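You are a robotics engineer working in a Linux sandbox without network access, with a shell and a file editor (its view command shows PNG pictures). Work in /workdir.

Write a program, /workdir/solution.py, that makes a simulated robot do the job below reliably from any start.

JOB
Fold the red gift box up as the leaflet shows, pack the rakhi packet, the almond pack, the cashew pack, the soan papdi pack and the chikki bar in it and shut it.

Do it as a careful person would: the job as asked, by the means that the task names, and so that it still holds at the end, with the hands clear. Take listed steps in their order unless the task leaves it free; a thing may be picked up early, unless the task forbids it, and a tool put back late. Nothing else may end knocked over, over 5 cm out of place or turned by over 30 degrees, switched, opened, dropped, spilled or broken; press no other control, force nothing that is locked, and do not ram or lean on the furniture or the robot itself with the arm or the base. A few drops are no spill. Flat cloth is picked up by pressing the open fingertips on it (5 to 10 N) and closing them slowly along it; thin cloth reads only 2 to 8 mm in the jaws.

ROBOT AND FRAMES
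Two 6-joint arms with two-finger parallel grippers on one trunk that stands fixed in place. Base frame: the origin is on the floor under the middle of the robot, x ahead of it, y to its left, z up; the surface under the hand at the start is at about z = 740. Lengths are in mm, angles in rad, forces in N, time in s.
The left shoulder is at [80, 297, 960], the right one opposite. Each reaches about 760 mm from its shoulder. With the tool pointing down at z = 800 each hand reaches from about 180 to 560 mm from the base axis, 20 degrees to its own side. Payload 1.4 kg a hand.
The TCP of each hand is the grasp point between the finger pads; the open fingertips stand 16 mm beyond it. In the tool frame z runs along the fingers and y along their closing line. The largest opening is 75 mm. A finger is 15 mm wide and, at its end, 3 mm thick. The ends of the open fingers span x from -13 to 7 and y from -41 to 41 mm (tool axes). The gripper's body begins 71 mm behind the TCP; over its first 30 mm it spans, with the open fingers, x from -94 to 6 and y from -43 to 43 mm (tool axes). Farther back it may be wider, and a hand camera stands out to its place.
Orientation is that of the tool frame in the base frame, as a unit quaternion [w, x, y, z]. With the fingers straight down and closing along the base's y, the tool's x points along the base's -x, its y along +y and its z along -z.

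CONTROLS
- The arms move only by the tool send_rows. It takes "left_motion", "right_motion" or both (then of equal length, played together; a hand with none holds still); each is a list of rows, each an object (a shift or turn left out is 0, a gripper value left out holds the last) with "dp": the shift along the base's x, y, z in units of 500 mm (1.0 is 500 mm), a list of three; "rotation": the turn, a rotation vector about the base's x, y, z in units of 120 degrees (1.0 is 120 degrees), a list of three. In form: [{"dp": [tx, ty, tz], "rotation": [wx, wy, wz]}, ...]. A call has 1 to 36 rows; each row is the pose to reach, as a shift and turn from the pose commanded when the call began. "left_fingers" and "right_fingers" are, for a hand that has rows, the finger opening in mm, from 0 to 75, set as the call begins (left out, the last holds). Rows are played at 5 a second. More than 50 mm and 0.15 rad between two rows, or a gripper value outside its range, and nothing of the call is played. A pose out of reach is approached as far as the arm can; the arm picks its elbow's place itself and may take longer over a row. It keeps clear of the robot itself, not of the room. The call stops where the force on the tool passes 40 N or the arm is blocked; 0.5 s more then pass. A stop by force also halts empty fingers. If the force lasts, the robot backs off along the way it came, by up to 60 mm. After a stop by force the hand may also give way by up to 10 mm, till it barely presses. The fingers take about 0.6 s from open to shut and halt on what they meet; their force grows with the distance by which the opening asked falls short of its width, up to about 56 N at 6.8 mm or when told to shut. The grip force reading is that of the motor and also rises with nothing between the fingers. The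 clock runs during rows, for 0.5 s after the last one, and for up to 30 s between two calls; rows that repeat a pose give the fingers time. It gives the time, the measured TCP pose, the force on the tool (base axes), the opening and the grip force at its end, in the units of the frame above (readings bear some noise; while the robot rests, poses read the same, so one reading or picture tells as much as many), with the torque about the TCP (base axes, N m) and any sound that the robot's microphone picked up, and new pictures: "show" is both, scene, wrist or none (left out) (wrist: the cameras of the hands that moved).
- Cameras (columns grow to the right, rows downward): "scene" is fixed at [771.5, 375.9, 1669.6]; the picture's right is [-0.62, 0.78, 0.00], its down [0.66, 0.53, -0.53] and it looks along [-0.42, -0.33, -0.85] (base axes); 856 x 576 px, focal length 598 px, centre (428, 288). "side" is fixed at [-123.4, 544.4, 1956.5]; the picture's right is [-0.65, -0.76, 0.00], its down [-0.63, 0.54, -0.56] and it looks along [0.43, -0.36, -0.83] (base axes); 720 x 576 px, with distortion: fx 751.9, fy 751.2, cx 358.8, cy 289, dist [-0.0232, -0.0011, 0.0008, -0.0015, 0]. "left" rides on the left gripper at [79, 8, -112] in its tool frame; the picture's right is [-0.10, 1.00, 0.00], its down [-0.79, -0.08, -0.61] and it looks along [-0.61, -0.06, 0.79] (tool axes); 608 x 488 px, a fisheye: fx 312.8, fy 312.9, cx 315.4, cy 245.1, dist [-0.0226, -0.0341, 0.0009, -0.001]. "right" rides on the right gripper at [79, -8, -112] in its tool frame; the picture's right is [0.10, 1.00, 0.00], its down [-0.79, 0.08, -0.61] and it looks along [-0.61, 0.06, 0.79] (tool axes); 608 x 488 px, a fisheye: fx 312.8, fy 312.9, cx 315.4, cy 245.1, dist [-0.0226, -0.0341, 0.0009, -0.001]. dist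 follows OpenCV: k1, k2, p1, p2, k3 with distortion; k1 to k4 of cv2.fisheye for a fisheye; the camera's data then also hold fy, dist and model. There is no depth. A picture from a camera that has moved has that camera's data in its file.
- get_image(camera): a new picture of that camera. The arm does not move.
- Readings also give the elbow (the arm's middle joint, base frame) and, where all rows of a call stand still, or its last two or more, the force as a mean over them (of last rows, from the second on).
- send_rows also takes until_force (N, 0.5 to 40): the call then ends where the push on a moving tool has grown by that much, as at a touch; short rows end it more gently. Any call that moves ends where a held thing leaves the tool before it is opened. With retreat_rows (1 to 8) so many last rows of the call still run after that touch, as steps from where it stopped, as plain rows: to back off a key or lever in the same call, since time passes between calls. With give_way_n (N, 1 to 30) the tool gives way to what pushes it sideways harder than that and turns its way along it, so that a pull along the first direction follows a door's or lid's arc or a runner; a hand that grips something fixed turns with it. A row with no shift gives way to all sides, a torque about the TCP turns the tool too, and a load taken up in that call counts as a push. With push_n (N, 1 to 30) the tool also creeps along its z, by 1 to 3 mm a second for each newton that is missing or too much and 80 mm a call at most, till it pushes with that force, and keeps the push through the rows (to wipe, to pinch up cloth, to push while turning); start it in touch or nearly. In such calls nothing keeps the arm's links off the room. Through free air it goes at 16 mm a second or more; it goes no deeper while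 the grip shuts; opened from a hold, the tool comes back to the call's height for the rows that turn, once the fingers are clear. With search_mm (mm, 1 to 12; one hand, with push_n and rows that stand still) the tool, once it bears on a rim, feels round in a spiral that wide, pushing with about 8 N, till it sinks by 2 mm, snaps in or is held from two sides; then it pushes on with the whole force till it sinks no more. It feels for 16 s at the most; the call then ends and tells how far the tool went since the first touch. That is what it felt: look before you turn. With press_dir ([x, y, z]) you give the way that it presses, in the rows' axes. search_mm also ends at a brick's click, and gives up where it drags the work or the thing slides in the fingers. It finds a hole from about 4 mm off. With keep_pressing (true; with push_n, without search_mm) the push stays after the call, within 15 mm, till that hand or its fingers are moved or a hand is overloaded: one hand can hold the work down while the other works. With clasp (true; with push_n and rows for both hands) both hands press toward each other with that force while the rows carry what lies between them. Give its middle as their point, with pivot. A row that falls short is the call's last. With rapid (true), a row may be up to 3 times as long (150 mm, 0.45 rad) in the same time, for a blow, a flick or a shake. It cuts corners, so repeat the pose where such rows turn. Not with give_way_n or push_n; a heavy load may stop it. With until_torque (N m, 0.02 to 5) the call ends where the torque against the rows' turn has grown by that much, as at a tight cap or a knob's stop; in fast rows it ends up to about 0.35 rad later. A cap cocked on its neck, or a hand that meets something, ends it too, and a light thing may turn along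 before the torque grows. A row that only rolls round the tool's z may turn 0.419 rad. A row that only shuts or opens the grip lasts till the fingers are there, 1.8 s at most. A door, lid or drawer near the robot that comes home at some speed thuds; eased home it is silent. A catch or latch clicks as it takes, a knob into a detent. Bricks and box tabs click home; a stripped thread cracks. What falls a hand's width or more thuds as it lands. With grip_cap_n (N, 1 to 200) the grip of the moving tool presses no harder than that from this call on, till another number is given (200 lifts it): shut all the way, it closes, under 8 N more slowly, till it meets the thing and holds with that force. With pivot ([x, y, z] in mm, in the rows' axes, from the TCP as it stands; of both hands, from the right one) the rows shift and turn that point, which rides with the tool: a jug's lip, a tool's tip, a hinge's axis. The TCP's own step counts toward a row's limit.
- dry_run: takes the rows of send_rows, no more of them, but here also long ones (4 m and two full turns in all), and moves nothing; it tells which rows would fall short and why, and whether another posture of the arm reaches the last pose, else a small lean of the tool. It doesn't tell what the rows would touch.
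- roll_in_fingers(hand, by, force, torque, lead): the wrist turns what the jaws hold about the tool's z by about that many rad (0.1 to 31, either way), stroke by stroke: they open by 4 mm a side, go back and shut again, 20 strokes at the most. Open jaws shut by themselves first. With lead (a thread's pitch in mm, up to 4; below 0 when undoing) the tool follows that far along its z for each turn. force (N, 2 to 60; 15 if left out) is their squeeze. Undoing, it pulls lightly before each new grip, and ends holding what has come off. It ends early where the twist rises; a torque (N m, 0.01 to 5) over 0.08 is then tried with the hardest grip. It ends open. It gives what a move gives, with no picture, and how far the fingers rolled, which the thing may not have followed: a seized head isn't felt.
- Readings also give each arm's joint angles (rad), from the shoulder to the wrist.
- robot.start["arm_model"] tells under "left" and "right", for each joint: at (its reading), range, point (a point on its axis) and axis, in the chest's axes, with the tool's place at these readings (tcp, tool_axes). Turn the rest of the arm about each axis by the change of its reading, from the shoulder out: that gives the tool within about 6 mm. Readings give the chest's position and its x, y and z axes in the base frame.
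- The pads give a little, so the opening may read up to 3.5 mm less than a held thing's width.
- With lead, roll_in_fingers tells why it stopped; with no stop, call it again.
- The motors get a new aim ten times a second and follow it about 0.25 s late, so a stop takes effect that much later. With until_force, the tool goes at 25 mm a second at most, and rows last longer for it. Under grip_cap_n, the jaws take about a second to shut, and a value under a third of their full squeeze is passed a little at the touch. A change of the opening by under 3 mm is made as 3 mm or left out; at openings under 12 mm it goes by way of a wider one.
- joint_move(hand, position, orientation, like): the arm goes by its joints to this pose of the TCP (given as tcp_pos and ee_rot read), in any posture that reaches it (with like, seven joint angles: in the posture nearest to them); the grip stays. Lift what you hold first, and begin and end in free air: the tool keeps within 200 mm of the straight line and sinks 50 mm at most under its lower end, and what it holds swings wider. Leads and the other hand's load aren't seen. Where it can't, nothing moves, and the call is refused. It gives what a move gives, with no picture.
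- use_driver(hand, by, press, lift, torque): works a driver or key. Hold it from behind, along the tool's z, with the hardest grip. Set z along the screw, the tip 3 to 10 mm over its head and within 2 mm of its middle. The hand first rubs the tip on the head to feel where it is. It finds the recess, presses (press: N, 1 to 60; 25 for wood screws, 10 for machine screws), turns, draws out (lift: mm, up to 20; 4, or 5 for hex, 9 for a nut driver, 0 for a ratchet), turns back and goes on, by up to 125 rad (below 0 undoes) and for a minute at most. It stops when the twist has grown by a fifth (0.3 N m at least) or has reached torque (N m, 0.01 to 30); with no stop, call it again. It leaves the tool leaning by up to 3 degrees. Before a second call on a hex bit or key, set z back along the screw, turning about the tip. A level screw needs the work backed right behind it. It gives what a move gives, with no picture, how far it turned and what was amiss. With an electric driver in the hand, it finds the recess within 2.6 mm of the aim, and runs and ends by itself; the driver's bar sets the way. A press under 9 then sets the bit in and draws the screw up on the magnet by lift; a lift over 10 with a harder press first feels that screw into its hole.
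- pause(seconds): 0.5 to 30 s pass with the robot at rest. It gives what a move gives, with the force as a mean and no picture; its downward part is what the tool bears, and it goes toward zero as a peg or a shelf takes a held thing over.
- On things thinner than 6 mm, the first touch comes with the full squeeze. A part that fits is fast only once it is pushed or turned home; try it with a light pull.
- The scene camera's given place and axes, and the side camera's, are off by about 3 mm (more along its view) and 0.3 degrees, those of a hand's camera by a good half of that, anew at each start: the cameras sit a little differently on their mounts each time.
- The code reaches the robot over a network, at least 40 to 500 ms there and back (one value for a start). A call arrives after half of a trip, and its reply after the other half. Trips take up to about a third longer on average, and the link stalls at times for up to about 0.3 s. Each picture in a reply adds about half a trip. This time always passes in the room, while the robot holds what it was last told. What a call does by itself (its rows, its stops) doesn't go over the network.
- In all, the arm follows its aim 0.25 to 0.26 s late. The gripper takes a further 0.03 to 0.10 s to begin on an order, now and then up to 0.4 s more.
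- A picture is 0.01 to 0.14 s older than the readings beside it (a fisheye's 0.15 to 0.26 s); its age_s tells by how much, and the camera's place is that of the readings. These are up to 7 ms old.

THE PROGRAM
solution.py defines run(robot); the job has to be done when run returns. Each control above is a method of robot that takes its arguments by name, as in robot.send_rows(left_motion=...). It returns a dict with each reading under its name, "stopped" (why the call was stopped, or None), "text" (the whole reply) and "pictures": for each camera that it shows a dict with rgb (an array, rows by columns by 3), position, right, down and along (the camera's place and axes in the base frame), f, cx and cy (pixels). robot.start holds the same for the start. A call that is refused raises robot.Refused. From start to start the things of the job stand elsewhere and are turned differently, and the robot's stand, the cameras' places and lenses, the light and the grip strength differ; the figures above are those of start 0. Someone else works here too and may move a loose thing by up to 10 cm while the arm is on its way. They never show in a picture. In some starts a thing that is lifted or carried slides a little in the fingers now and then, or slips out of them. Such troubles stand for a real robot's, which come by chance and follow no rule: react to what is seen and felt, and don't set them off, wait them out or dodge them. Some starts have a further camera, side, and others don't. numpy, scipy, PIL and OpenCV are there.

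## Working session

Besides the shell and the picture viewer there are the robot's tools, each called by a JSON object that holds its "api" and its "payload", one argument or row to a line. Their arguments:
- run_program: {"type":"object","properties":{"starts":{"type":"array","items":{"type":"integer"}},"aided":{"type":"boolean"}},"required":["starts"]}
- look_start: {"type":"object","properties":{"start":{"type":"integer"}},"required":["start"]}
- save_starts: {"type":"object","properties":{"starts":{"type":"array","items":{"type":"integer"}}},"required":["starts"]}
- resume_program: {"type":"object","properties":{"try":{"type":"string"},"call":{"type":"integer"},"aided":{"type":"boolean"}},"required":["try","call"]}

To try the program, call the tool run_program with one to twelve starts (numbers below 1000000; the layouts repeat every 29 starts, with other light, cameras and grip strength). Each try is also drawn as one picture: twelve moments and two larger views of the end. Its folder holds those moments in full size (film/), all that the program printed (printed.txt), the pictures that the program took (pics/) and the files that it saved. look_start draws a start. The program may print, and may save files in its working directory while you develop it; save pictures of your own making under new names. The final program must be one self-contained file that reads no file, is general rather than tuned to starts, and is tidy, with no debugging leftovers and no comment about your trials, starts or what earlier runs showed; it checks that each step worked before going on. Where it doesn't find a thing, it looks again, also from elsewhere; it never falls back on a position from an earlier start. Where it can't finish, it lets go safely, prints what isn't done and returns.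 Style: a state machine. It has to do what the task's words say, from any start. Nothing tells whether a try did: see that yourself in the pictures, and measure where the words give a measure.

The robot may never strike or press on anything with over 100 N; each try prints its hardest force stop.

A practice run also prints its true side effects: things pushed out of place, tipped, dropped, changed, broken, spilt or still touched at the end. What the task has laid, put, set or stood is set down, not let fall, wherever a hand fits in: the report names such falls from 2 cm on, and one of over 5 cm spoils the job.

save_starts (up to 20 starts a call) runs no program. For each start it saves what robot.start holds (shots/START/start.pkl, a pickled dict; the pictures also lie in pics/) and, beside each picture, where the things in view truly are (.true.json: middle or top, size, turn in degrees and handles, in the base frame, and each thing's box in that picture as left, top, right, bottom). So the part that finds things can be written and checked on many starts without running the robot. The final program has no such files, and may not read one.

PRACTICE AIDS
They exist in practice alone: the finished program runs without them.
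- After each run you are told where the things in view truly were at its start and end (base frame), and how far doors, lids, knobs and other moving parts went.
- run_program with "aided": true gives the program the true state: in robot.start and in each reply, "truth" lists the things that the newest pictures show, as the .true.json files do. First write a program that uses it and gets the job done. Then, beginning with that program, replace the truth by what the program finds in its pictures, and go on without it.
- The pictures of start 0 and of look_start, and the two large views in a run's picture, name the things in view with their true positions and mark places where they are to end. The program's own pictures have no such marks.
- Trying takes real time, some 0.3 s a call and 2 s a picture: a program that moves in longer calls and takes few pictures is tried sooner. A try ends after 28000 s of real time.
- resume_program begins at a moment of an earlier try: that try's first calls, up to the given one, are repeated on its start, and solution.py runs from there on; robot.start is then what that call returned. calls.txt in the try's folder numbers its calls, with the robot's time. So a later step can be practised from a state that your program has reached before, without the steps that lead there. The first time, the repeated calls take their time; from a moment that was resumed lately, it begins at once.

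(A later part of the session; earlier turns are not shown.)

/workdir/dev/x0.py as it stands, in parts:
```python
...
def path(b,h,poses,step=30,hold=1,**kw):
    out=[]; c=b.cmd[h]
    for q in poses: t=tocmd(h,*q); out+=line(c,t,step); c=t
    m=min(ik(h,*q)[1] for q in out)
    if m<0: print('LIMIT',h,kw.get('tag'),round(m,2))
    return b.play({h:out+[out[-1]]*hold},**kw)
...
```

```bash
cd /workdir/src; rm -rf /tmp/src_bak8; cp -r /workdir/src /tmp/src_bak8; python3 fin.py; cp ../solution.py /tmp/final_084.py; wc ../solution.py; grep -n "open(\|truth\|#DEV\|pickle\|log(" ../solution.py; tail -8 ../solution.py
```

```text
once: []
undefined: set()
2473 lines; longest 120 ; >120: 0
  2472  14829 121691 ../solution.py
2009:        c = np.log((view.colours(points) + 8) / (self.white[view.name] + 8))
2070:                inside, outside = (np.log(view.colours(place(poses, spots[shown] + s * across)) + 8) for s in (-1, 1))
        undone = [what for stage, (what, _) in STAGES.items() if stage.value >= self.stage.value and what != "packing"]
        undone += ["packing the " + name for name in self.unpacked()]
        print("Not done: " + ", ".join(undone) if undone else "The box is folded, packed and shut.")
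        return State.END


def run(robot):
    Job(robot).run()
```

{"api": "run_program", "payload": {
  "starts": [1046,1047,1048,1049,1050,1051,1052,1053,1054,1055]
}}

```text
start 1046: the program ran to its end; ended at 931 s after 447 calls; force stops 0; side effects: none; picture: runs/084_start1046/film.png
truly, at the start (base frame, mm): red gift box middle [480.0, 141.0, 741.0], turned 149.0 degrees; rakhi packet middle [525.0, 489.0, 748.0], turned -24.0 degrees; red gift box inside top [480.0, 140.0, 743.0], turned 149.0 degrees; almond pack middle [557.0, 329.0, 753.0], turned 178.0 degrees; cashew pack middle [378.0, 386.0, 750.0], turned -137.0 degrees; soan papdi pack middle [689.0, 343.0, 750.0], turned 165.0 degrees; chikki bar middle [562.0, -331.0, 748.0], turned -140.0 degrees; red gift box right lid wing middle [264.0, 9.0, 741.0], turned to 0.0 degrees (shut 90.0, open 0.0); red gift box lid middle [366.0, -49.0, 741.0], turned to 0.0 degrees (shut 90.0, open 0.0); red gift box right back ear middle [313.0, 111.0, 741.0], turned to 0.0 degrees (shut 90.0, open 0.0); red gift box lid flap middle [313.0, -137.0, 741.0], turned to 0.0 degrees (shut 90.0, open 0.0); red gift box back wall middle [422.0, 44.0, 741.0], turned to 0.0 degrees (shut 90.0, open 0.0); red gift box left lid wing middle [465.0, -112.0, 741.0], turned to 0.0 degrees (shut 90.0, open 0.0); red gift box right side middle [371.0, 207.0, 741.0], turned to 0.0 degrees (shut 90.0, open 0.0); red gift box left back ear middle [532.0, -22.0, 741.0], turned to 0.0 degrees (shut 90.0, open 0.0); red gift box left side middle [590.0, 75.0, 742.0], turned to -0.0 degrees (shut 90.0, open 0.0)
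truly, at the end (base frame, mm): red gift box wall top middle [389.0, 133.0, 795.0], turned to 80.2 degrees (shut 90.0, open 0.0); red gift box front wall middle [389.0, 136.0, 768.0], turned to 89.5 degrees (shut 90.0, open 0.0); red gift box inner wall middle [389.0, 129.0, 770.0], turned to 98.9 degrees (shut 90.0, open 0.0); red gift box right side middle [290.0, 46.0, 768.0], turned to 89.7 degrees (shut 90.0, open 0.0); red gift box lid middle [391.0, 42.0, 792.0], turned to 93.9 degrees (shut 90.0, open 0.0); red gift box right lid wing middle [296.0, 42.0, 771.0], turned to 93.2 degrees (shut 90.0, open 0.0); red gift box right back ear middle [321.0, -36.0, 768.0], turned to 89.5 degrees (shut 90.0, open 0.0); red gift box back wall middle [394.0, -38.0, 768.0], turned to 87.7 degrees (shut 90.0, open 0.0); red gift box left side middle [493.0, 52.0, 768.0], turned to 89.7 degrees (shut 90.0, open 0.0)
truly, parts that move: red gift box right lid wing turns from 90 (shut) to 0 (open) degrees: 0 at the start, 0 to 172 on the way, 93.2 at the end; red gift box lid turns from 90 (shut) to 0 (open) degrees: 0 at the start, -1.3 to 94.5 on the way, 93.9 at the end; red gift box right back ear turns from 90 (shut) to 0 (open) degrees: 0 at the start, -75.4 to 172 on the way, 89.5 at the end; red gift box lid flap turns from 90 (shut) to 0 (open) degrees: 0 at the start, 0 to 153 on the way, 85.9 at the end; red gift box back wall turns from 90 (shut) to 0 (open) degrees: 0 at the start, -3.4 to 90.5 on the way, 87.7 at the end; red gift box left lid wing turns from 90 (shut) to 0 (open) degrees: 0 at the start, 0 to 172 on the way, 95.5 at the end; red gift box right side turns from 90 (shut) to 0 (open) degrees: 0 at the start, -0.4 to 161.4 on the way, 89.7 at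 the end; red gift box left back ear turns from 90 (shut) to 0 (open) degrees: 0 at the start, -77.2 to 165.4 on the way, 85.3 at the end
The box is folded, packed and shut.

start 1047: the program ran to its end; ended at 847 s after 431 calls; force stops 0; side effects: none; picture: runs/084_start1047/film.png
truly, at the start (base frame, mm): red gift box middle [471.0, 51.0, 741.0], turned -168.0 degrees; rakhi packet middle [327.0, 381.0, 748.0], turned 61.0 degrees; red gift box inside top [471.0, 49.0, 743.0], turned -168.0 degrees; almond pack middle [468.0, 396.0, 750.0], turned 22.0 degrees; cashew pack middle [441.0, 301.0, 750.0], turned -155.0 degrees; soan papdi pack middle [593.0, 425.0, 750.0], turned 56.0 degrees; chikki bar middle [512.0, -354.0, 748.0], turned 160.0 degrees; red gift box right lid wing middle [401.0, -193.0, 741.0], turned to 0.0 degrees (shut 90.0, open 0.0); red gift box right front ear middle [323.0, 135.0, 741.0], turned to -0.0 degrees (shut 90.0, open 0.0); red gift box inner wall middle [436.0, 220.0, 741.0], turned to -0.0 degrees (shut 90.0, open 0.0); red gift box wall top middle [442.0, 191.0, 741.0], turned to -0.0 degrees (shut 90.0, open 0.0); red gift box lid flap middle [536.0, -267.0, 741.0], turned to 0.0 degrees (shut 90.0, open 0.0); red gift box front wall middle [448.0, 162.0, 741.0], turned to -0.0 degrees (shut 90.0, open 0.0); red gift box lid middle [515.0, -166.0, 741.0], turned to 0.0 degrees (shut 90.0, open 0.0); red gift box right back ear middle [368.0, -85.0, 741.0], turned to 0.0 degrees (shut 90.0, open 0.0); red gift box right side middle [345.0, 25.0, 741.0], turned to 0.0 degrees (shut 90.0, open 0.0)
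truly, at the end (base frame, mm): red gift box wall top middle [385.0, 129.0, 795.0], turned to 81.5 degrees (shut 90.0, open 0.0); red gift box front wall middle [385.0, 132.0, 768.0], turned to 89.5 degrees (shut 90.0, open 0.0); red gift box inner wall middle [386.0, 125.0, 769.0], turned to 97.7 degrees (shut 90.0, open 0.0); red gift box lid flap middle [386.0, 120.0, 769.0], turned to 86.5 degrees (shut 90.0, open 0.0); red gift box lid middle [388.0, 38.0, 793.0], turned to 93.3 degrees (shut 90.0, open 0.0); red gift box right side middle [286.0, 43.0, 768.0], turned to 89.6 degrees (shut 90.0, open 0.0); red gift box right lid wing middle [292.0, 39.0, 772.0], turned to 92.2 degrees (shut 90.0, open 0.0); red gift box right back ear middle [317.0, -40.0, 768.0], turned to 89.5 degrees (shut 90.0, open 0.0); red gift box back wall middle [390.0, -42.0, 768.0], turned to 87.7 degrees (shut 90.0, open 0.0); red gift box left side middle [489.0, 48.0, 768.0], turned to 89.6 degrees (shut 90.0, open 0.0)
truly, parts that move: red gift box right lid wing turns from 90 (shut) to 0 (open) degrees: 0 at the start, 0 to 172 on the way, 92.2 at the end; red gift box right front ear turns from 90 (shut) to 0 (open) degrees: -0 at the start, -78.8 to 172 on the way, 89.6 at the end; red gift box inner wall turns from 90 (shut) to 0 (open) degrees: -0 at the start, -0.6 to 108.6 on the way, 97.7 at the end; red gift box wall top turns from 90 (shut) to 0 (open) degrees: -0 at the start, -0.5 to 97.9 on the way, 81.5 at the end; red gift box lid flap turns from 90 (shut) to 0 (open) degrees: 0 at the start, 0 to 148.1 on the way, 86.5 at the end; red gift box front wall turns from 90 (shut) to 0 (open) degrees: -0 at the start, -0.2 to 90.5 on the way, 89.5 at the end; red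 gift box lid turns from 90 (shut) to 0 (open) degrees: 0 at the start, -1.6 to 93.5 on the way, 93.3 at the end; red gift box right back ear turns from 90 (shut) to 0 (open) degrees: 0 at the start, -77.3 to 172 on the way, 89.5 at the end
The box is folded, packed and shut.

start 1048: the program ran to its end; ended at 940 s after 501 calls; force stops 0; side effects: none; picture: runs/084_start1048/film.png
truly, at the start (base frame, mm): red gift box middle [511.0, 121.0, 741.0], turned -166.0 degrees; rakhi packet middle [768.0, 241.0, 748.0], turned -104.0 degrees; red gift box inside top [512.0, 120.0, 743.0], turned -166.0 degrees; almond pack middle [418.0, 408.0, 750.0], turned -21.0 degrees; cashew pack middle [494.0, 289.0, 753.0], turned -11.0 degrees; soan papdi pack middle [623.0, 465.0, 750.0], turned -134.0 degrees; chikki bar middle [558.0, -393.0, 748.0], turned -139.0 degrees; red gift box right back ear middle [414.0, -19.0, 741.0], turned to 0.0 degrees (shut 90.0, open 0.0); red gift box right side middle [387.0, 91.0, 741.0], turned to -0.0 degrees (shut 90.0, open 0.0); red gift box right lid wing middle [451.0, -125.0, 741.0], turned to 0.0 degrees (shut 90.0, open 0.0); red gift box right front ear middle [360.0, 200.0, 742.0], turned to -0.0 degrees (shut 90.0, open 0.0); red gift box back wall middle [538.0, 11.0, 741.0], turned to 0.0 degrees (shut 90.0, open 0.0); red gift box lid middle [564.0, -94.0, 741.0], turned to 0.0 degrees (shut 90.0, open 0.0); red gift box lid flap middle [589.0, -194.0, 741.0], turned to 0.0 degrees (shut 90.0, open 0.0); red gift box front wall middle [484.0, 231.0, 741.0], turned to -0.0 degrees (shut 90.0, open 0.0); red gift box wall top middle [477.0, 260.0, 741.0], turned to 0.0 degrees (shut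 90.0, open 0.0)
truly, at the end (base frame, mm): red gift box middle [406.0, 61.0, 741.0], turned -177.0 degrees; red gift box wall top middle [402.0, 144.0, 795.0], turned to 90.0 degrees (shut 90.0, open 0.0); red gift box front wall middle [402.0, 147.0, 768.0], turned to 89.5 degrees (shut 90.0, open 0.0); red gift box lid flap middle [402.0, 136.0, 776.0], turned to 88.2 degrees (shut 90.0, open 0.0); red gift box inner wall middle [402.0, 140.0, 768.0], turned to 89.3 degrees (shut 90.0, open 0.0); red gift box right lid wing middle [311.0, 53.0, 776.0], turned to 93.8 degrees (shut 90.0, open 0.0); red gift box right side middle [305.0, 56.0, 768.0], turned to 89.6 degrees (shut 90.0, open 0.0); red gift box lid middle [406.0, 54.0, 796.0], turned to 91.3 degrees (shut 90.0, open 0.0); red gift box right back ear middle [338.0, -26.0, 768.0], turned to 89.5 degrees (shut 90.0, open 0.0); red gift box back wall middle [411.0, -27.0, 768.0], turned to 87.5 degrees (shut 90.0, open 0.0); red gift box left lid wing middle [502.0, 62.0, 776.0], turned to 94.5 degrees (shut 90.0, open 0.0); red gift box left side middle [508.0, 66.0, 768.0], turned to 89.6 degrees (shut 90.0, open 0.0)
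truly, parts that move: red gift box right back ear turns from 90 (shut) to 0 (open) degrees: 0 at the start, -78.8 to 168.5 on the way, 89.5 at the end; red gift box right side turns from 90 (shut) to 0 (open) degrees: -0 at the start, -0 to 161.6 on the way, 89.6 at the end; red gift box right lid wing turns from 90 (shut) to 0 (open) degrees: 0 at the start, 0 to 172 on the way, 93.8 at the end; red gift box right front ear turns from 90 (shut) to 0 (open) degrees: -0 at the start, -78.2 to 171 on the way, 89.6 at the end; red gift box back wall turns from 90 (shut) to 0 (open) degrees: 0 at the start, -5.5 to 90.5 on the way, 87.5 at the end; red gift box lid turns from 90 (shut) to 0 (open) degrees: 0 at the start, -1.3 to 93 on the way, 91.3 at the end; red gift box lid flap turns from 90 (shut) to 0 (open) degrees: 0 at the start, 0 to 157.3 on the way, 88.2 at the end; red gift box front wall turns from 90 (shut) to 0 (open) degrees: -0 at the start, -0.2 to 90.5 on the way, 89.5 at the end
The box is folded, packed and shut.

start 1049: the program ran to its end; ended at 860 s after 416 calls; force stops 0; side effects: none; picture: runs/084_start1049/film.png
truly, at the start (base frame, mm): red gift box middle [414.0, 66.0, 741.0], turned -165.0 degrees; rakhi packet middle [273.0, 323.0, 748.0], turned 95.0 degrees; red gift box inside top [414.0, 65.0, 743.0], turned -165.0 degrees; almond pack middle [575.0, 325.0, 750.0], turned -105.0 degrees; cashew pack middle [341.0, 450.0, 750.0], turned -84.0 degrees; soan papdi pack middle [472.0, 391.0, 750.0], turned -17.0 degrees; chikki bar middle [453.0, -343.0, 748.0], turned 175.0 degrees; red gift box inner wall middle [368.0, 233.0, 741.0], turned to -0.0 degrees (shut 90.0, open 0.0); red gift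 box wall top middle [376.0, 205.0, 741.0], turned to -0.0 degrees (shut 90.0, open 0.0); red gift box right lid wing middle [359.0, -181.0, 741.0], turned to 0.0 degrees (shut 90.0, open 0.0); red gift box right front ear middle [261.0, 141.0, 741.0], turned to -0.0 degrees (shut 90.0, open 0.0); red gift box front wall middle [384.0, 176.0, 741.0], turned to -0.0 degrees (shut 90.0, open 0.0); red gift box lid flap middle [499.0, -247.0, 741.0], turned to 0.0 degrees (shut 90.0, open 0.0); red gift box lid middle [472.0, -147.0, 741.0], turned to 0.0 degrees (shut 90.0, open 0.0); red gift box left front ear middle [508.0, 209.0, 741.0], turned to -0.0 degrees (shut 90.0, open 0.0); red gift box right side middle [290.0, 33.0, 741.0], turned to 0.0 degrees (shut 90.0, open 0.0)
truly, at the end (base frame, mm): red gift box wall top middle [383.0, 138.0, 795.0], turned to 80.3 degrees (shut 90.0, open 0.0); red gift box front wall middle [383.0, 141.0, 768.0], turned to 89.5 degrees (shut 90.0, open 0.0); red gift box inner wall middle [383.0, 134.0, 770.0], turned to 98.8 degrees (shut 90.0, open 0.0); red gift box lid flap middle [383.0, 129.0, 770.0], turned to 86.7 degrees (shut 90.0, open 0.0); red gift box lid middle [387.0, 47.0, 793.0], turned to 93.1 degrees (shut 90.0, open 0.0); red gift box right side middle [285.0, 50.0, 768.0], turned to 89.7 degrees (shut 90.0, open 0.0); red gift box right lid wing middle [291.0, 47.0, 773.0], turned to 93.5 degrees (shut 90.0, open 0.0); red gift box right back ear middle [317.0, -32.0, 768.0], turned to 89.5 degrees (shut 90.0, open 0.0); red gift box back wall middle [390.0, -33.0, 768.0], turned to 87.7 degrees (shut 90.0, open 0.0); red gift box left lid wing middle [482.0, 54.0, 773.0], turned to 95.1 degrees (shut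 90.0, open 0.0); red gift box left side middle [488.0, 58.0, 768.0], turned to 89.6 degrees (shut 90.0, open 0.0)
truly, parts that move: red gift box inner wall turns from 90 (shut) to 0 (open) degrees: -0 at the start, -0.1 to 107.5 on the way, 98.8 at the end; red gift box wall top turns from 90 (shut) to 0 (open) degrees: -0 at the start, -0 to 97.6 on the way, 80.3 at the end; red gift box right lid wing turns from 90 (shut) to 0 (open) degrees: 0 at the start, 0 to 172 on the way, 93.5 at the end; red gift box right front ear turns from 90 (shut) to 0 (open) degrees: -0 at the start, -76.6 to 172 on the way, 89.6 at the end; red gift box front wall turns from 90 (shut) to 0 (open) degrees: -0 at the start, -0.3 to 90.5 on the way, 89.5 at the end; red gift box lid flap turns from 90 (shut) to 0 (open) degrees: 0 at the start, 0 to 154.7 on the way, 86.7 at the end; red gift box lid turns from 90 (shut) to 0 (open) degrees: 0 at the start, -1.5 to 93.8 on the way, 93.1 at the end; red gift box left front ear turns from 90 (shut) to 0 (open) degrees: -0 at the start, -77.6 to 169.2 on the way, 89.6 at the end
The box is folded, packed and shut.

start 1050: the program ran to its end; ended at 819 s after 442 calls; force stops 0; side effects: none; picture: runs/084_start1050/film.png
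truly, at the start (base frame, mm): red gift box middle [408.0, 64.0, 741.0], turned 173.0 degrees; rakhi packet middle [563.0, 271.0, 748.0], turned -96.0 degrees; red gift box inside top [408.0, 63.0, 743.0], turned 173.0 degrees; almond pack middle [342.0, 358.0, 750.0], turned 127.0 degrees; cashew pack middle [659.0, 236.0, 750.0], turned -14.0 degrees; soan papdi pack middle [455.0, 421.0, 750.0], turned 147.0 degrees; chikki bar middle [420.0, -424.0, 748.0], turned -81.0 degrees; red gift box inner wall middle [427.0, 236.0, 741.0], turned to -0.0 degrees (shut 90.0, open 0.0); red gift box wall top middle [424.0, 207.0, 741.0], turned to -0.0 degrees (shut 90.0, open 0.0); red gift box right front ear middle [293.0, 191.0, 741.0], turned to -0.0 degrees (shut 90.0, open 0.0); red gift box front wall middle [421.0, 177.0, 741.0], turned to -0.0 degrees (shut 90.0, open 0.0); red gift box right back ear middle [268.0, -33.0, 741.0], turned to 0.0 degrees (shut 90.0, open 0.0); red gift box right side middle [280.0, 79.0, 741.0], turned to 0.0 degrees (shut 90.0, open 0.0); red gift box right lid wing middle [265.0, -146.0, 741.0], turned to 0.0 degrees (shut 90.0, open 0.0); red gift box back wall middle [395.0, -48.0, 741.0], turned to -0.0 degrees (shut 90.0, open 0.0); red gift box lid middle [383.0, -155.0, 741.0], turned to 0.0 degrees (shut 90.0, open 0.0)
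truly, at the end (base frame, mm): red gift box wall top middle [381.0, 131.0, 795.0], turned to 81.9 degrees (shut 90.0, open 0.0); red gift box front wall middle [381.0, 135.0, 768.0], turned to 89.5 degrees (shut 90.0, open 0.0); red gift box inner wall middle [382.0, 128.0, 769.0], turned to 97.2 degrees (shut 90.0, open 0.0); red gift box lid flap middle [382.0, 123.0, 770.0], turned to 86.7 degrees (shut 90.0, open 0.0); red gift box lid middle [384.0, 41.0, 793.0], turned to 93.1 degrees (shut 90.0, open 0.0); red gift box right back ear middle [315.0, -38.0, 768.0], turned to 89.5 degrees (shut 90.0, open 0.0); red gift box right side middle [283.0, 45.0, 768.0], turned to 89.6 degrees (shut 90.0, open 0.0); red gift box right lid wing middle [288.0, 41.0, 773.0], turned to 91.9 degrees (shut 90.0, open 0.0); red gift box back wall middle [387.0, -40.0, 768.0], turned to 87.7 degrees (shut 90.0, open 0.0); red gift box left lid wing middle [480.0, 47.0, 773.0], turned to 94.1 degrees (shut 90.0, open 0.0); red gift box left side middle [486.0, 51.0, 768.0], turned to 89.7 degrees (shut 90.0, open 0.0)
truly, parts that move: red gift box inner wall turns from 90 (shut) to 0 (open) degrees: -0 at the start, -0.3 to 107.8 on the way, 97.2 at the end; red gift box wall top turns from 90 (shut) to 0 (open) degrees: -0 at the start, -0 to 98.2 on the way, 81.9 at the end; red gift box right front ear turns from 90 (shut) to 0 (open) degrees: -0 at the start, -78.8 to 170.5 on the way, 89.6 at the end; red gift box front wall turns from 90 (shut) to 0 (open) degrees: -0 at the start, -0.3 to 90.5 on the way, 89.5 at the end; red gift box right back ear turns from 90 (shut) to 0 (open) degrees: 0 at the start, -78.2 to 171.8 on the way, 89.5 at the end; red gift box right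 side turns from 90 (shut) to 0 (open) degrees: 0 at the start, 0 to 161.7 on the way, 89.6 at the end; red gift box right lid wing turns from 90 (shut) to 0 (open) degrees: 0 at the start, 0 to 172 on the way, 91.9 at the end; red gift box back wall turns from 90 (shut) to 0 (open) degrees: -0 at the start, -5.3 to 90.5 on the way, 87.7 at the end
Trouble: a pose is out of the arm's reach
Trouble: a pose is out of the arm's reach
The box is folded, packed and shut.

start 1051: the program ran to its end; ended at 1060 s after 472 calls; force stops 0; side effects: none; picture: runs/084_start1051/film.png
truly, at the start (base frame, mm): red gift box middle [449.0, 114.0, 741.0], turned -164.0 degrees; rakhi packet middle [364.0, 400.0, 748.0], turned -158.0 degrees; red gift box inside top [449.0, 112.0, 743.0], turned -164.0 degrees; almond pack middle [496.0, 412.0, 750.0], turned 179.0 degrees; cashew pack middle [372.0, 296.0, 753.0], turned -99.0 degrees; soan papdi pack middle [513.0, 321.0, 752.0], turned 172.0 degrees; chikki bar middle [339.0, -257.0, 748.0], turned 132.0 degrees; red gift box right back ear middle [356.0, -29.0, 741.0], turned to 0.0 degrees (shut 90.0, open 0.0); red gift box right side middle [325.0, 79.0, 741.0], turned to -0.0 degrees (shut 90.0, open 0.0); red gift box right lid wing middle [396.0, -134.0, 741.0], turned to 0.0 degrees (shut 90.0, open 0.0); red gift box right front ear middle [295.0, 188.0, 742.0], turned to -0.0 degrees (shut 90.0, open 0.0); red gift box back wall middle [479.0, 4.0, 741.0], turned to 0.0 degrees (shut 90.0, open 0.0); red gift box lid middle [508.0, -100.0, 741.0], turned to 0.0 degrees (shut 90.0, open 0.0); red gift box front wall middle [419.0, 223.0, 741.0], turned to -0.0 degrees (shut 90.0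, open 0.0); red gift box wall top middle [411.0, 252.0, 741.0], turned to -0.0 degrees (shut 90.0, open 0.0); red gift box inner wall middle [403.0, 280.0, 741.0], turned to 0.0 degrees (shut 90.0, open 0.0)
truly, at the end (base frame, mm): red gift box wall top middle [381.0, 128.0, 795.0], turned to 81.1 degrees (shut 90.0, open 0.0); red gift box front wall middle [381.0, 131.0, 768.0], turned to 89.5 degrees (shut 90.0, open 0.0); red gift box inner wall middle [381.0, 124.0, 769.0], turned to 98.0 degrees (shut 90.0, open 0.0); red gift box lid flap middle [382.0, 120.0, 772.0], turned to 87.2 degrees (shut 90.0, open 0.0); red gift box right back ear middle [319.0, -43.0, 768.0], turned to 89.5 degrees (shut 90.0, open 0.0); red gift box lid middle [386.0, 37.0, 794.0], turned to 92.6 degrees (shut 90.0, open 0.0); red gift box right lid wing middle [291.0, 35.0, 773.0], turned to 94.1 degrees (shut 90.0, open 0.0); red gift box right side middle [284.0, 39.0, 768.0], turned to 89.6 degrees (shut 90.0, open 0.0); red gift box back wall middle [391.0, -43.0, 768.0], turned to 87.7 degrees (shut 90.0, open 0.0); red gift box left lid wing middle [481.0, 46.0, 774.0], turned to 96.2 degrees (shut 90.0, open 0.0); red gift box left side middle [488.0, 50.0, 768.0], turned to 89.6 degrees (shut 90.0, open 0.0)
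truly, parts that move: red gift box right back ear turns from 90 (shut) to 0 (open) degrees: 0 at the start, -77.5 to 171.4 on the way, 89.5 at the end; red gift box right side turns from 90 (shut) to 0 (open) degrees: -0 at the start, -0 to 161.4 on the way, 89.6 at the end; red gift box right lid wing turns from 90 (shut) to 0 (open) degrees: 0 at the start, 0 to 172 on the way, 94.1 at the end; red gift box right front ear turns from 90 (shut) to 0 (open) degrees: -0 at the start, -78.9 to 172 on the way, 89.6 at the end; red gift box back wall turns from 90 (shut) to 0 (open) degrees: 0 at the start, -4.2 to 90.5 on the way, 87.7 at the end; red gift box lid turns from 90 (shut) to 0 (open) degrees: 0 at the start, -1.2 to 93.3 on the way, 92.6 at the end; red gift box front wall turns from 90 (shut) to 0 (open) degrees: -0 at the start, -0.3 to 90.5 on the way, 89.5 at the end; red gift box wall top turns from 90 (shut) to 0 (open) degrees: -0 at the start, -0 to 97.9 on the way, 81.1 at the end
Trouble: stopped in row 2 (left hand): the held thing left the tool; the commanded pose is now the measured one
The box is folded, packed and shut.

start 1052: the program ran to its end; ended at 1048 s after 459 calls; force stops 0; side effects: none; picture: runs/084_start1052/film.png
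truly, at the start (base frame, mm): red gift box middle [331.0, -85.0, 741.0], turned -159.0 degrees; rakhi packet middle [543.0, 63.0, 748.0], turned 50.0 degrees; red gift box inside top [332.0, -86.0, 743.0], turned -159.0 degrees; almond pack middle [413.0, 304.0, 750.0], turned 106.0 degrees; cashew pack middle [303.0, 227.0, 750.0], turned -6.0 degrees; soan papdi pack middle [412.0, 195.0, 750.0], turned 126.0 degrees; chikki bar middle [468.0, -501.0, 748.0], turned 75.0 degrees; red gift box back wall middle [372.0, -190.0, 741.0], turned to -0.0 degrees (shut 90.0, open 0.0); red gift box right side middle [212.0, -132.0, 741.0], turned to 0.0 degrees (shut 90.0, open 0.0); red gift box right back ear middle [253.0, -236.0, 741.0], turned to 0.0 degrees (shut 90.0, open 0.0); red gift box inner wall middle [268.0, 76.0, 741.0], turned to -0.0 degrees (shut 90.0, open 0.0); red gift box wall top middle [279.0, 48.0, 741.0], turned to -0.0 degrees (shut 90.0, open 0.0); red gift box front wall middle [290.0, 21.0, 741.0], turned to -0.0 degrees (shut 90.0, open 0.0); red gift box left front ear middle [409.0, 66.0, 741.0], turned to -0.0 degrees (shut 90.0, open 0.0); red gift box right front ear middle [171.0, -27.0, 741.0], turned to -0.0 degrees (shut 90.0, open 0.0); red gift box lid middle [411.0, -291.0, 741.0], turned to 0.0 degrees (shut 90.0, open 0.0)
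truly, at the end (base frame, mm): red gift box wall top middle [383.0, 128.0, 795.0], turned to 81.6 degrees (shut 90.0, open 0.0); red gift box front wall middle [383.0, 131.0, 768.0], turned to 89.5 degrees (shut 90.0, open 0.0); red gift box inner wall middle [383.0, 124.0, 769.0], turned to 97.6 degrees (shut 90.0, open 0.0); red gift box lid flap middle [383.0, 120.0, 769.0], turned to 86.4 degrees (shut 90.0, open 0.0); red gift box right side middle [283.0, 42.0, 768.0], turned to 89.6 degrees (shut 90.0, open 0.0); red gift box right lid wing middle [290.0, 38.0, 772.0], turned to 94.3 degrees (shut 90.0, open 0.0); red gift box lid middle [385.0, 38.0, 793.0], turned to 93.5 degrees (shut 90.0, open 0.0); red gift box right back ear middle [315.0, -41.0, 768.0], turned to 89.5 degrees (shut 90.0, open 0.0); red gift box back wall middle [387.0, -43.0, 768.0], turned to 87.7 degrees (shut 90.0, open 0.0); red gift box left lid wing middle [480.0, 43.0, 772.0], turned to 95.8 degrees (shut 90.0, open 0.0); red gift box left side middle [487.0, 47.0, 768.0], turned to 89.7 degrees (shut 90.0, open 0.0)
truly, parts that move: red gift box back wall turns from 90 (shut) to 0 (open) degrees: -0 at the start, -5.3 to 90.5 on the way, 87.7 at the end; red gift box right side turns from 90 (shut) to 0 (open) degrees: 0 at the start, 0 to 161.5 on the way, 89.6 at the end; red gift box right back ear turns from 90 (shut) to 0 (open) degrees: 0 at the start, -78 to 172 on the way, 89.5 at the end; red gift box inner wall turns from 90 (shut) to 0 (open) degrees: -0 at the start, -0.3 to 105.8 on the way, 97.6 at the end; red gift box wall top turns from 90 (shut) to 0 (open) degrees: -0 at the start, -0 to 97.7 on the way, 81.6 at the end; red gift box front wall turns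 from 90 (shut) to 0 (open) degrees: -0 at the start, -0.3 to 90.5 on the way, 89.5 at the end; red gift box left front ear turns from 90 (shut) to 0 (open) degrees: -0 at the start, -77.3 to 169.1 on the way, 89.6 at the end; red gift box right front ear turns from 90 (shut) to 0 (open) degrees: -0 at the start, -78.8 to 170.1 on the way, 89.6 at the end
The box is folded, packed and shut.

start 1053: the program ran to its end; ended at 963 s after 506 calls; force stops 0; side effects: none; picture: runs/084_start1053/film.png
truly, at the start (base frame, mm): red gift box middle [505.0, 153.0, 741.0], turned -175.0 degrees; rakhi packet middle [477.0, 356.0, 751.0], turned -43.0 degrees; red gift box inside top [505.0, 152.0, 743.0], turned -175.0 degrees; almond pack middle [463.0, 487.0, 750.0], turned 60.0 degrees; cashew pack middle [766.0, 411.0, 750.0], turned 24.0 degrees; soan papdi pack middle [656.0, 414.0, 750.0], turned -145.0 degrees; chikki bar middle [678.0, -257.0, 748.0], turned 119.0 degrees; red gift box right back ear middle [387.0, 31.0, 741.0], turned to 0.0 degrees (shut 90.0, open 0.0); red gift box right lid wing middle [406.0, -80.0, 741.0], turned to 0.0 degrees (shut 90.0, open 0.0); red gift box right side middle [377.0, 143.0, 741.0], turned to 0.0 degrees (shut 90.0, open 0.0); red gift box back wall middle [514.0, 40.0, 741.0], turned to 0.0 degrees (shut 90.0, open 0.0); red gift box lid middle [523.0, -67.0, 741.0], turned to 0.0 degrees (shut 90.0, open 0.0); red gift box right front ear middle [368.0, 255.0, 741.0], turned to -0.0 degrees (shut 90.0, open 0.0); red gift box lid flap middle [532.0, -170.0, 741.0], turned to 0.0 degrees (shut 90.0, open 0.0); red gift box front wall middle [496.0, 266.0, 741.0], turned to -0.0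 degrees (shut 90.0, open 0.0); red gift box wall top middle [494.0, 296.0, 741.0], turned to -0.0 degrees (shut 90.0, open 0.0)
truly, at the end (base frame, mm): red gift box wall top middle [396.0, 129.0, 795.0], turned to 81.2 degrees (shut 90.0, open 0.0); red gift box front wall middle [396.0, 133.0, 768.0], turned to 89.5 degrees (shut 90.0, open 0.0); red gift box inner wall middle [396.0, 126.0, 769.0], turned to 98.0 degrees (shut 90.0, open 0.0); red gift box lid flap middle [396.0, 121.0, 770.0], turned to 86.6 degrees (shut 90.0, open 0.0); red gift box right side middle [295.0, 45.0, 768.0], turned to 89.6 degrees (shut 90.0, open 0.0); red gift box right lid wing middle [301.0, 41.0, 773.0], turned to 91.9 degrees (shut 90.0, open 0.0); red gift box lid middle [397.0, 39.0, 793.0], turned to 93.2 degrees (shut 90.0, open 0.0); red gift box back wall middle [398.0, -42.0, 768.0], turned to 87.7 degrees (shut 90.0, open 0.0); red gift box left lid wing middle [493.0, 43.0, 773.0], turned to 94.3 degrees (shut 90.0, open 0.0); red gift box left side middle [499.0, 47.0, 768.0], turned to 89.6 degrees (shut 90.0, open 0.0)
truly, parts that move: red gift box right back ear turns from 90 (shut) to 0 (open) degrees: 0 at the start, 0 to 89.5 on the way, 89.5 at the end; red gift box right lid wing turns from 90 (shut) to 0 (open) degrees: 0 at the start, 0 to 92 on the way, 91.9 at the end; red gift box right side turns from 90 (shut) to 0 (open) degrees: 0 at the start, 0 to 89.6 on the way, 89.6 at the end; red gift box back wall turns from 90 (shut) to 0 (open) degrees: 0 at the start, 0 to 90.5 on the way, 87.7 at the end; red gift box lid turns from 90 (shut) to 0 (open) degrees: 0 at the start, -1.3 to 93.7 on the way, 93.2 at the end; red gift box right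 front ear turns from 90 (shut) to 0 (open) degrees: -0 at the start, -0 to 89.6 on the way, 89.6 at the end; red gift box lid flap turns from 90 (shut) to 0 (open) degrees: 0 at the start, 0 to 106.9 on the way, 86.6 at the end; red gift box front wall turns from 90 (shut) to 0 (open) degrees: -0 at the start, -0 to 89.5 on the way, 89.5 at the end
Trouble: stopped in row 8 (right hand): the held thing left the tool; the commanded pose is now the measured one
The box is folded, packed and shut.

start 1054: the program ran to its end; ended at 962 s after 502 calls; force stops 0; side effects: none; picture: runs/084_start1054/film.png
truly, at the start (base frame, mm): red gift box middle [482.0, 2.0, 741.0], turned 169.0 degrees; rakhi packet middle [415.0, 275.0, 748.0], turned -87.0 degrees; red gift box inside top [481.0, 1.0, 743.0], turned 169.0 degrees; almond pack middle [443.0, 382.0, 750.0], turned -19.0 degrees; cashew pack middle [498.0, 270.0, 750.0], turned 142.0 degrees; soan papdi pack middle [628.0, 300.0, 750.0], turned -95.0 degrees; chikki bar middle [649.0, -440.0, 748.0], turned -111.0 degrees; red gift box right back ear middle [335.0, -84.0, 741.0], turned to 0.0 degrees (shut 90.0, open 0.0); red gift box right lid wing middle [323.0, -196.0, 741.0], turned to 0.0 degrees (shut 90.0, open 0.0); red gift box right side middle [356.0, 27.0, 741.0], turned to 0.0 degrees (shut 90.0, open 0.0); red gift box back wall middle [460.0, -109.0, 741.0], turned to -0.0 degrees (shut 90.0, open 0.0); red gift box lid middle [440.0, -215.0, 741.0], turned to -0.0 degrees (shut 90.0, open 0.0); red gift box lid flap middle [420.0, -316.0, 741.0], turned to 0.0 degrees (shut 90.0, open 0.0); red gift box right front ear middle [378.0, 137.0, 741.0], turned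 to -0.0 degrees (shut 90.0, open 0.0); red gift box left back ear middle [586.0, -133.0, 741.0], turned to 0.0 degrees (shut 90.0, open 0.0); red gift box left lid wing middle [554.0, -241.0, 741.0], turned to 0.0 degrees (shut 90.0, open 0.0)
truly, at the end (base frame, mm): red gift box wall top middle [403.0, 130.0, 795.0], turned to 81.4 degrees (shut 90.0, open 0.0); red gift box front wall middle [403.0, 134.0, 768.0], turned to 89.5 degrees (shut 90.0, open 0.0); red gift box inner wall middle [403.0, 126.0, 769.0], turned to 97.7 degrees (shut 90.0, open 0.0); red gift box lid flap middle [404.0, 122.0, 772.0], turned to 87.3 degrees (shut 90.0, open 0.0); red gift box right side middle [303.0, 45.0, 768.0], turned to 89.6 degrees (shut 90.0, open 0.0); red gift box right lid wing middle [308.0, 41.0, 774.0], turned to 91.1 degrees (shut 90.0, open 0.0); red gift box right back ear middle [334.0, -38.0, 768.0], turned to 89.5 degrees (shut 90.0, open 0.0); red gift box lid middle [405.0, 40.0, 794.0], turned to 92.4 degrees (shut 90.0, open 0.0); red gift box back wall middle [406.0, -41.0, 768.0], turned to 87.6 degrees (shut 90.0, open 0.0); red gift box left lid wing middle [500.0, 45.0, 774.0], turned to 95.0 degrees (shut 90.0, open 0.0); red gift box left side middle [506.0, 48.0, 768.0], turned to 89.6 degrees (shut 90.0, open 0.0)
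truly, parts that move: red gift box right back ear turns from 90 (shut) to 0 (open) degrees: 0 at the start, -77.9 to 168 on the way, 89.5 at the end; red gift box right lid wing turns from 90 (shut) to 0 (open) degrees: 0 at the start, 0 to 172 on the way, 91.1 at the end; red gift box right side turns from 90 (shut) to 0 (open) degrees: 0 at the start, 0 to 161.6 on the way, 89.6 at the end; red gift box back wall turns from 90 (shut) to 0 (open) degrees: -0 at the start, -3.8 to 90.5 on the way, 87.6 at the end; red gift box lid turns from 90 (shut) to 0 (open) degrees: -0 at the start, -1.2 to 93.5 on the way, 92.4 at the end; red gift box lid flap turns from 90 (shut) to 0 (open) degrees: 0 at the start, 0 to 155.3 on the way, 87.3 at the end; red gift box right front ear turns from 90 (shut) to 0 (open) degrees: -0 at the start, -78.8 to 170.7 on the way, 89.6 at the end; red gift box left back ear turns from 90 (shut) to 0 (open) degrees: 0 at the start, -49.3 to 162.5 on the way, 83.7 at the end
Trouble: stopped in row 2 (left hand): the held thing left the tool; the commanded pose is now the measured one
Trouble: the soan papdi pack is not where it was
The box is folded, packed and shut.

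start 1055: the program ran to its end; ended at 952 s after 457 calls; force stops 0; side effects: none; picture: runs/084_start1055/film.png
truly, at the start (base frame, mm): red gift box middle [498.0, 4.0, 742.0], turned 142.0 degrees; rakhi packet middle [706.0, 250.0, 748.0], turned 27.0 degrees; red gift box inside top [497.0, 3.0, 743.0], turned 142.0 degrees; almond pack middle [370.0, 219.0, 750.0], turned -59.0 degrees; cashew pack middle [473.0, 288.0, 750.0], turned -145.0 degrees; soan papdi pack middle [461.0, 400.0, 750.0], turned -166.0 degrees; chikki bar middle [580.0, -465.0, 748.0], turned 11.0 degrees; red gift box lid flap middle [296.0, -251.0, 742.0], turned to -0.0 degrees (shut 90.0, open 0.0); red gift box left lid wing middle [451.0, -245.0, 742.0], turned to 0.0 degrees (shut 90.0, open 0.0); red gift box right front ear middle [467.0, 172.0, 742.0], turned to -0.0 degrees (shut 90.0, open 0.0); red gift box right side middle [397.0, 84.0, 742.0], turned to -0.0 degrees (shut 90.0, open 0.0); red gift box lid middle [361.0, -169.0, 742.0], turned to 0.1 degrees (shut 90.0, open 0.0); red gift box right back ear middle [328.0, -5.0, 742.0], turned to -0.0 degrees (shut 90.0, open 0.0); red gift box right lid wing middle [266.0, -99.0, 742.0], turned to 0.0 degrees (shut 90.0, open 0.0); red gift box front wall middle [568.0, 93.0, 742.0], turned to -0.0 degrees (shut 90.0, open 0.0); red gift box left back ear middle [528.0, -163.0, 742.0], turned to -0.0 degrees (shut 90.0, open 0.0)
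truly, at the end (base frame, mm): red gift box wall top middle [383.0, 126.0, 795.0], turned to 80.8 degrees (shut 90.0, open 0.0); red gift box front wall middle [383.0, 129.0, 768.0], turned to 89.5 degrees (shut 90.0, open 0.0); red gift box inner wall middle [383.0, 122.0, 770.0], turned to 98.3 degrees (shut 90.0, open 0.0); red gift box lid flap middle [384.0, 117.0, 772.0], turned to 87.2 degrees (shut 90.0, open 0.0); red gift box right back ear middle [322.0, -46.0, 768.0], turned to 89.5 degrees (shut 90.0, open 0.0); red gift box lid middle [389.0, 35.0, 794.0], turned to 92.6 degrees (shut 90.0, open 0.0); red gift box right lid wing middle [293.0, 32.0, 774.0], turned to 93.2 degrees (shut 90.0, open 0.0); red gift box back wall middle [394.0, -45.0, 768.0], turned to 87.6 degrees (shut 90.0, open 0.0); red gift box right side middle [287.0, 36.0, 768.0], turned to 89.6 degrees (shut 90.0, open 0.0); red gift box left lid wing middle [484.0, 45.0, 774.0], turned to 94.8 degrees (shut 90.0, open 0.0); red gift box left side middle [490.0, 49.0, 768.0], turned to 89.6 degrees (shut 90.0, open 0.0)
truly, parts that move: red gift box lid flap turns from 90 (shut) to 0 (open) degrees: -0 at the start, -0 to 155.1 on the way, 87.2 at the end; red gift box left lid wing turns from 90 (shut) to 0 (open) degrees: 0 at the start, 0 to 172 on the way, 94.8 at the end; red gift box right front ear turns from 90 (shut) to 0 (open) degrees: -0 at the start, -78.9 to 172 on the way, 89.6 at the end; red gift box right side turns from 90 (shut) to 0 (open) degrees: -0 at the start, -0 to 161.4 on the way, 89.6 at the end; red gift box lid turns from 90 (shut) to 0 (open) degrees: 0.1 at the start, -1.2 to 93.2 on the way, 92.6 at the end; red gift box right back ear turns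 from 90 (shut) to 0 (open) degrees: -0 at the start, -76.1 to 170.9 on the way, 89.5 at the end; red gift box right lid wing turns from 90 (shut) to 0 (open) degrees: 0 at the start, 0 to 172 on the way, 93.2 at the end; red gift box front wall turns from 90 (shut) to 0 (open) degrees: -0 at the start, -0.2 to 90.5 on the way, 89.5 at the end
The box is folded, packed and shut.
```

```bash
cd /workdir/runs; ls 084_start1046 084_start1046/film; ls 084_start1046/pics | grep png | tail -14 | tr '\n' ' '; tail -32 084_start1046/calls.txt | tr '\n' ';'
```

```text
084_start1046:
calls.txt
film
film.png
pics
printed.txt
solution.py

084_start1046/film:
00_0s.png
01_55s.png
02_106s.png
03_151s.png
04_244s.png
05_338s.png
06_437s.png
07_520s.png
08_612s.png
09_725s.png
10_865s.png
11_931s.png
438_left.png 445_left.png 447_right.png 456_right.png 462_right.png 464_left.png 465_left.png 470_left.png 479_right.png 482_scene.png 483_side.png 484_left.png 485_scene.png 486_side.png 416 873.3 s send_rows;417 874.2 s send_rows;418 875.9 s send_rows;419 877.8 s send_rows;420 879.4 s send_rows;421 883.4 s send_rows;422 885.5 s send_rows;423 887.1 s send_rows;424 888.6 s send_rows;425 889.7 s send_rows;426 897.7 s send_rows;427 900.5 s send_rows;428 903.0 s send_rows;429 904.3 s send_rows;430 905.2 s send_rows;431 907.5 s send_rows;432 910.1 s send_rows;433 911.6 s send_rows;434 913.5 s send_rows;435 915.2 s send_rows;436 917.4 s send_rows;437 919.5 s send_rows;438 922.4 s send_rows;439 922.6 s get_image;440 923.0 s get_image;441 923.3 s get_image;442 923.7 s get_image;443 924.1 s get_image;444 927.4 s send_rows;445 928.7 s send_rows;446 930.1 s send_rows;447 931.4 s send_rows;
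```

View /workdir/runs/084_start1053/film.png

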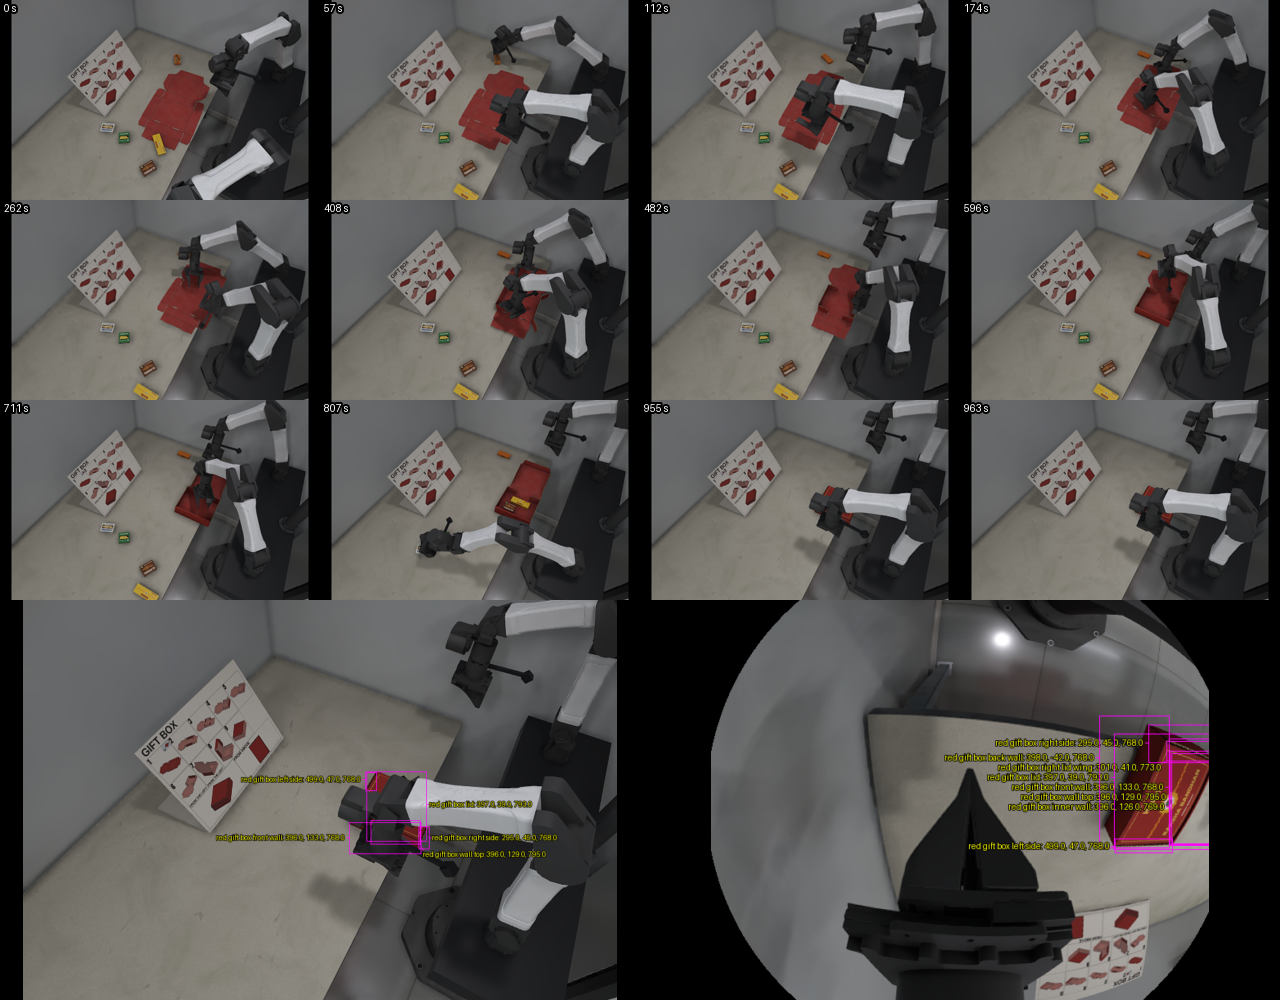

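```bash
cat > /tmp/chk.py <<'EOF'
import sys,glob,os,cv2,numpy as np
tiles=[]
for d in sorted(glob.glob(f'/workdir/runs/{sys.argv[1]}_*')):
    P=sorted(glob.glob(d+'/pics/*.png'),key=lambda p:int(os.path.basename(p).split('_')[0]))
    W=[p for p in P if p.endswith(('left.png','right.png'))]
    def sc(p):
        im=cv2.imread(p); h=cv2.cvtColor(im,cv2.COLOR_BGR2HSV)
        m=(h[...,1]>90)&(h[...,2]>50)&(h[...,0]>35)&(h[...,0]<90); ys,xs=np.nonzero(m)
        return im,m.sum(),(xs.mean(),ys.mean()) if len(xs) else (300,240)
    cand=[(p,)+sc(p) for p in W[-9:]]
    cand=[c for c in cand if c[2]>250] or cand
    last=[c for c in cand if c[2]>0.45*max(x[2] for x in cand)][-1]
    x,y=last[3]; x=int(np.clip(x-150,0,308)); y=int(np.clip(y-120,0,248))
    a=last[1][y:y+240,x:x+300].astype(float); a=np.clip(a*170/np.percentile(a,97),0,255).astype('u1')
    b=cv2.imread([p for p in P if p.endswith('scene.png')][-1])
    e=cv2.imread(W[-1]); e=cv2.resize(e,(300,240),interpolation=cv2.INTER_AREA)
    t=np.vstack([a,e]).copy(); cv2.putText(t,d[-4:]+' '+os.path.basename(last[0])[:-4],(4,16),0,.5,(0,255,255),1); tiles.append(t)
tiles+=[tiles[0]*0]*(-len(tiles)%5)
cv2.imwrite('/tmp/a.png',np.vstack([np.hstack(tiles[i:i+5]) for i in range(0,len(tiles),5)]))
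EOF
python3 /tmp/chk.py 084
```

```text
(no output)
```

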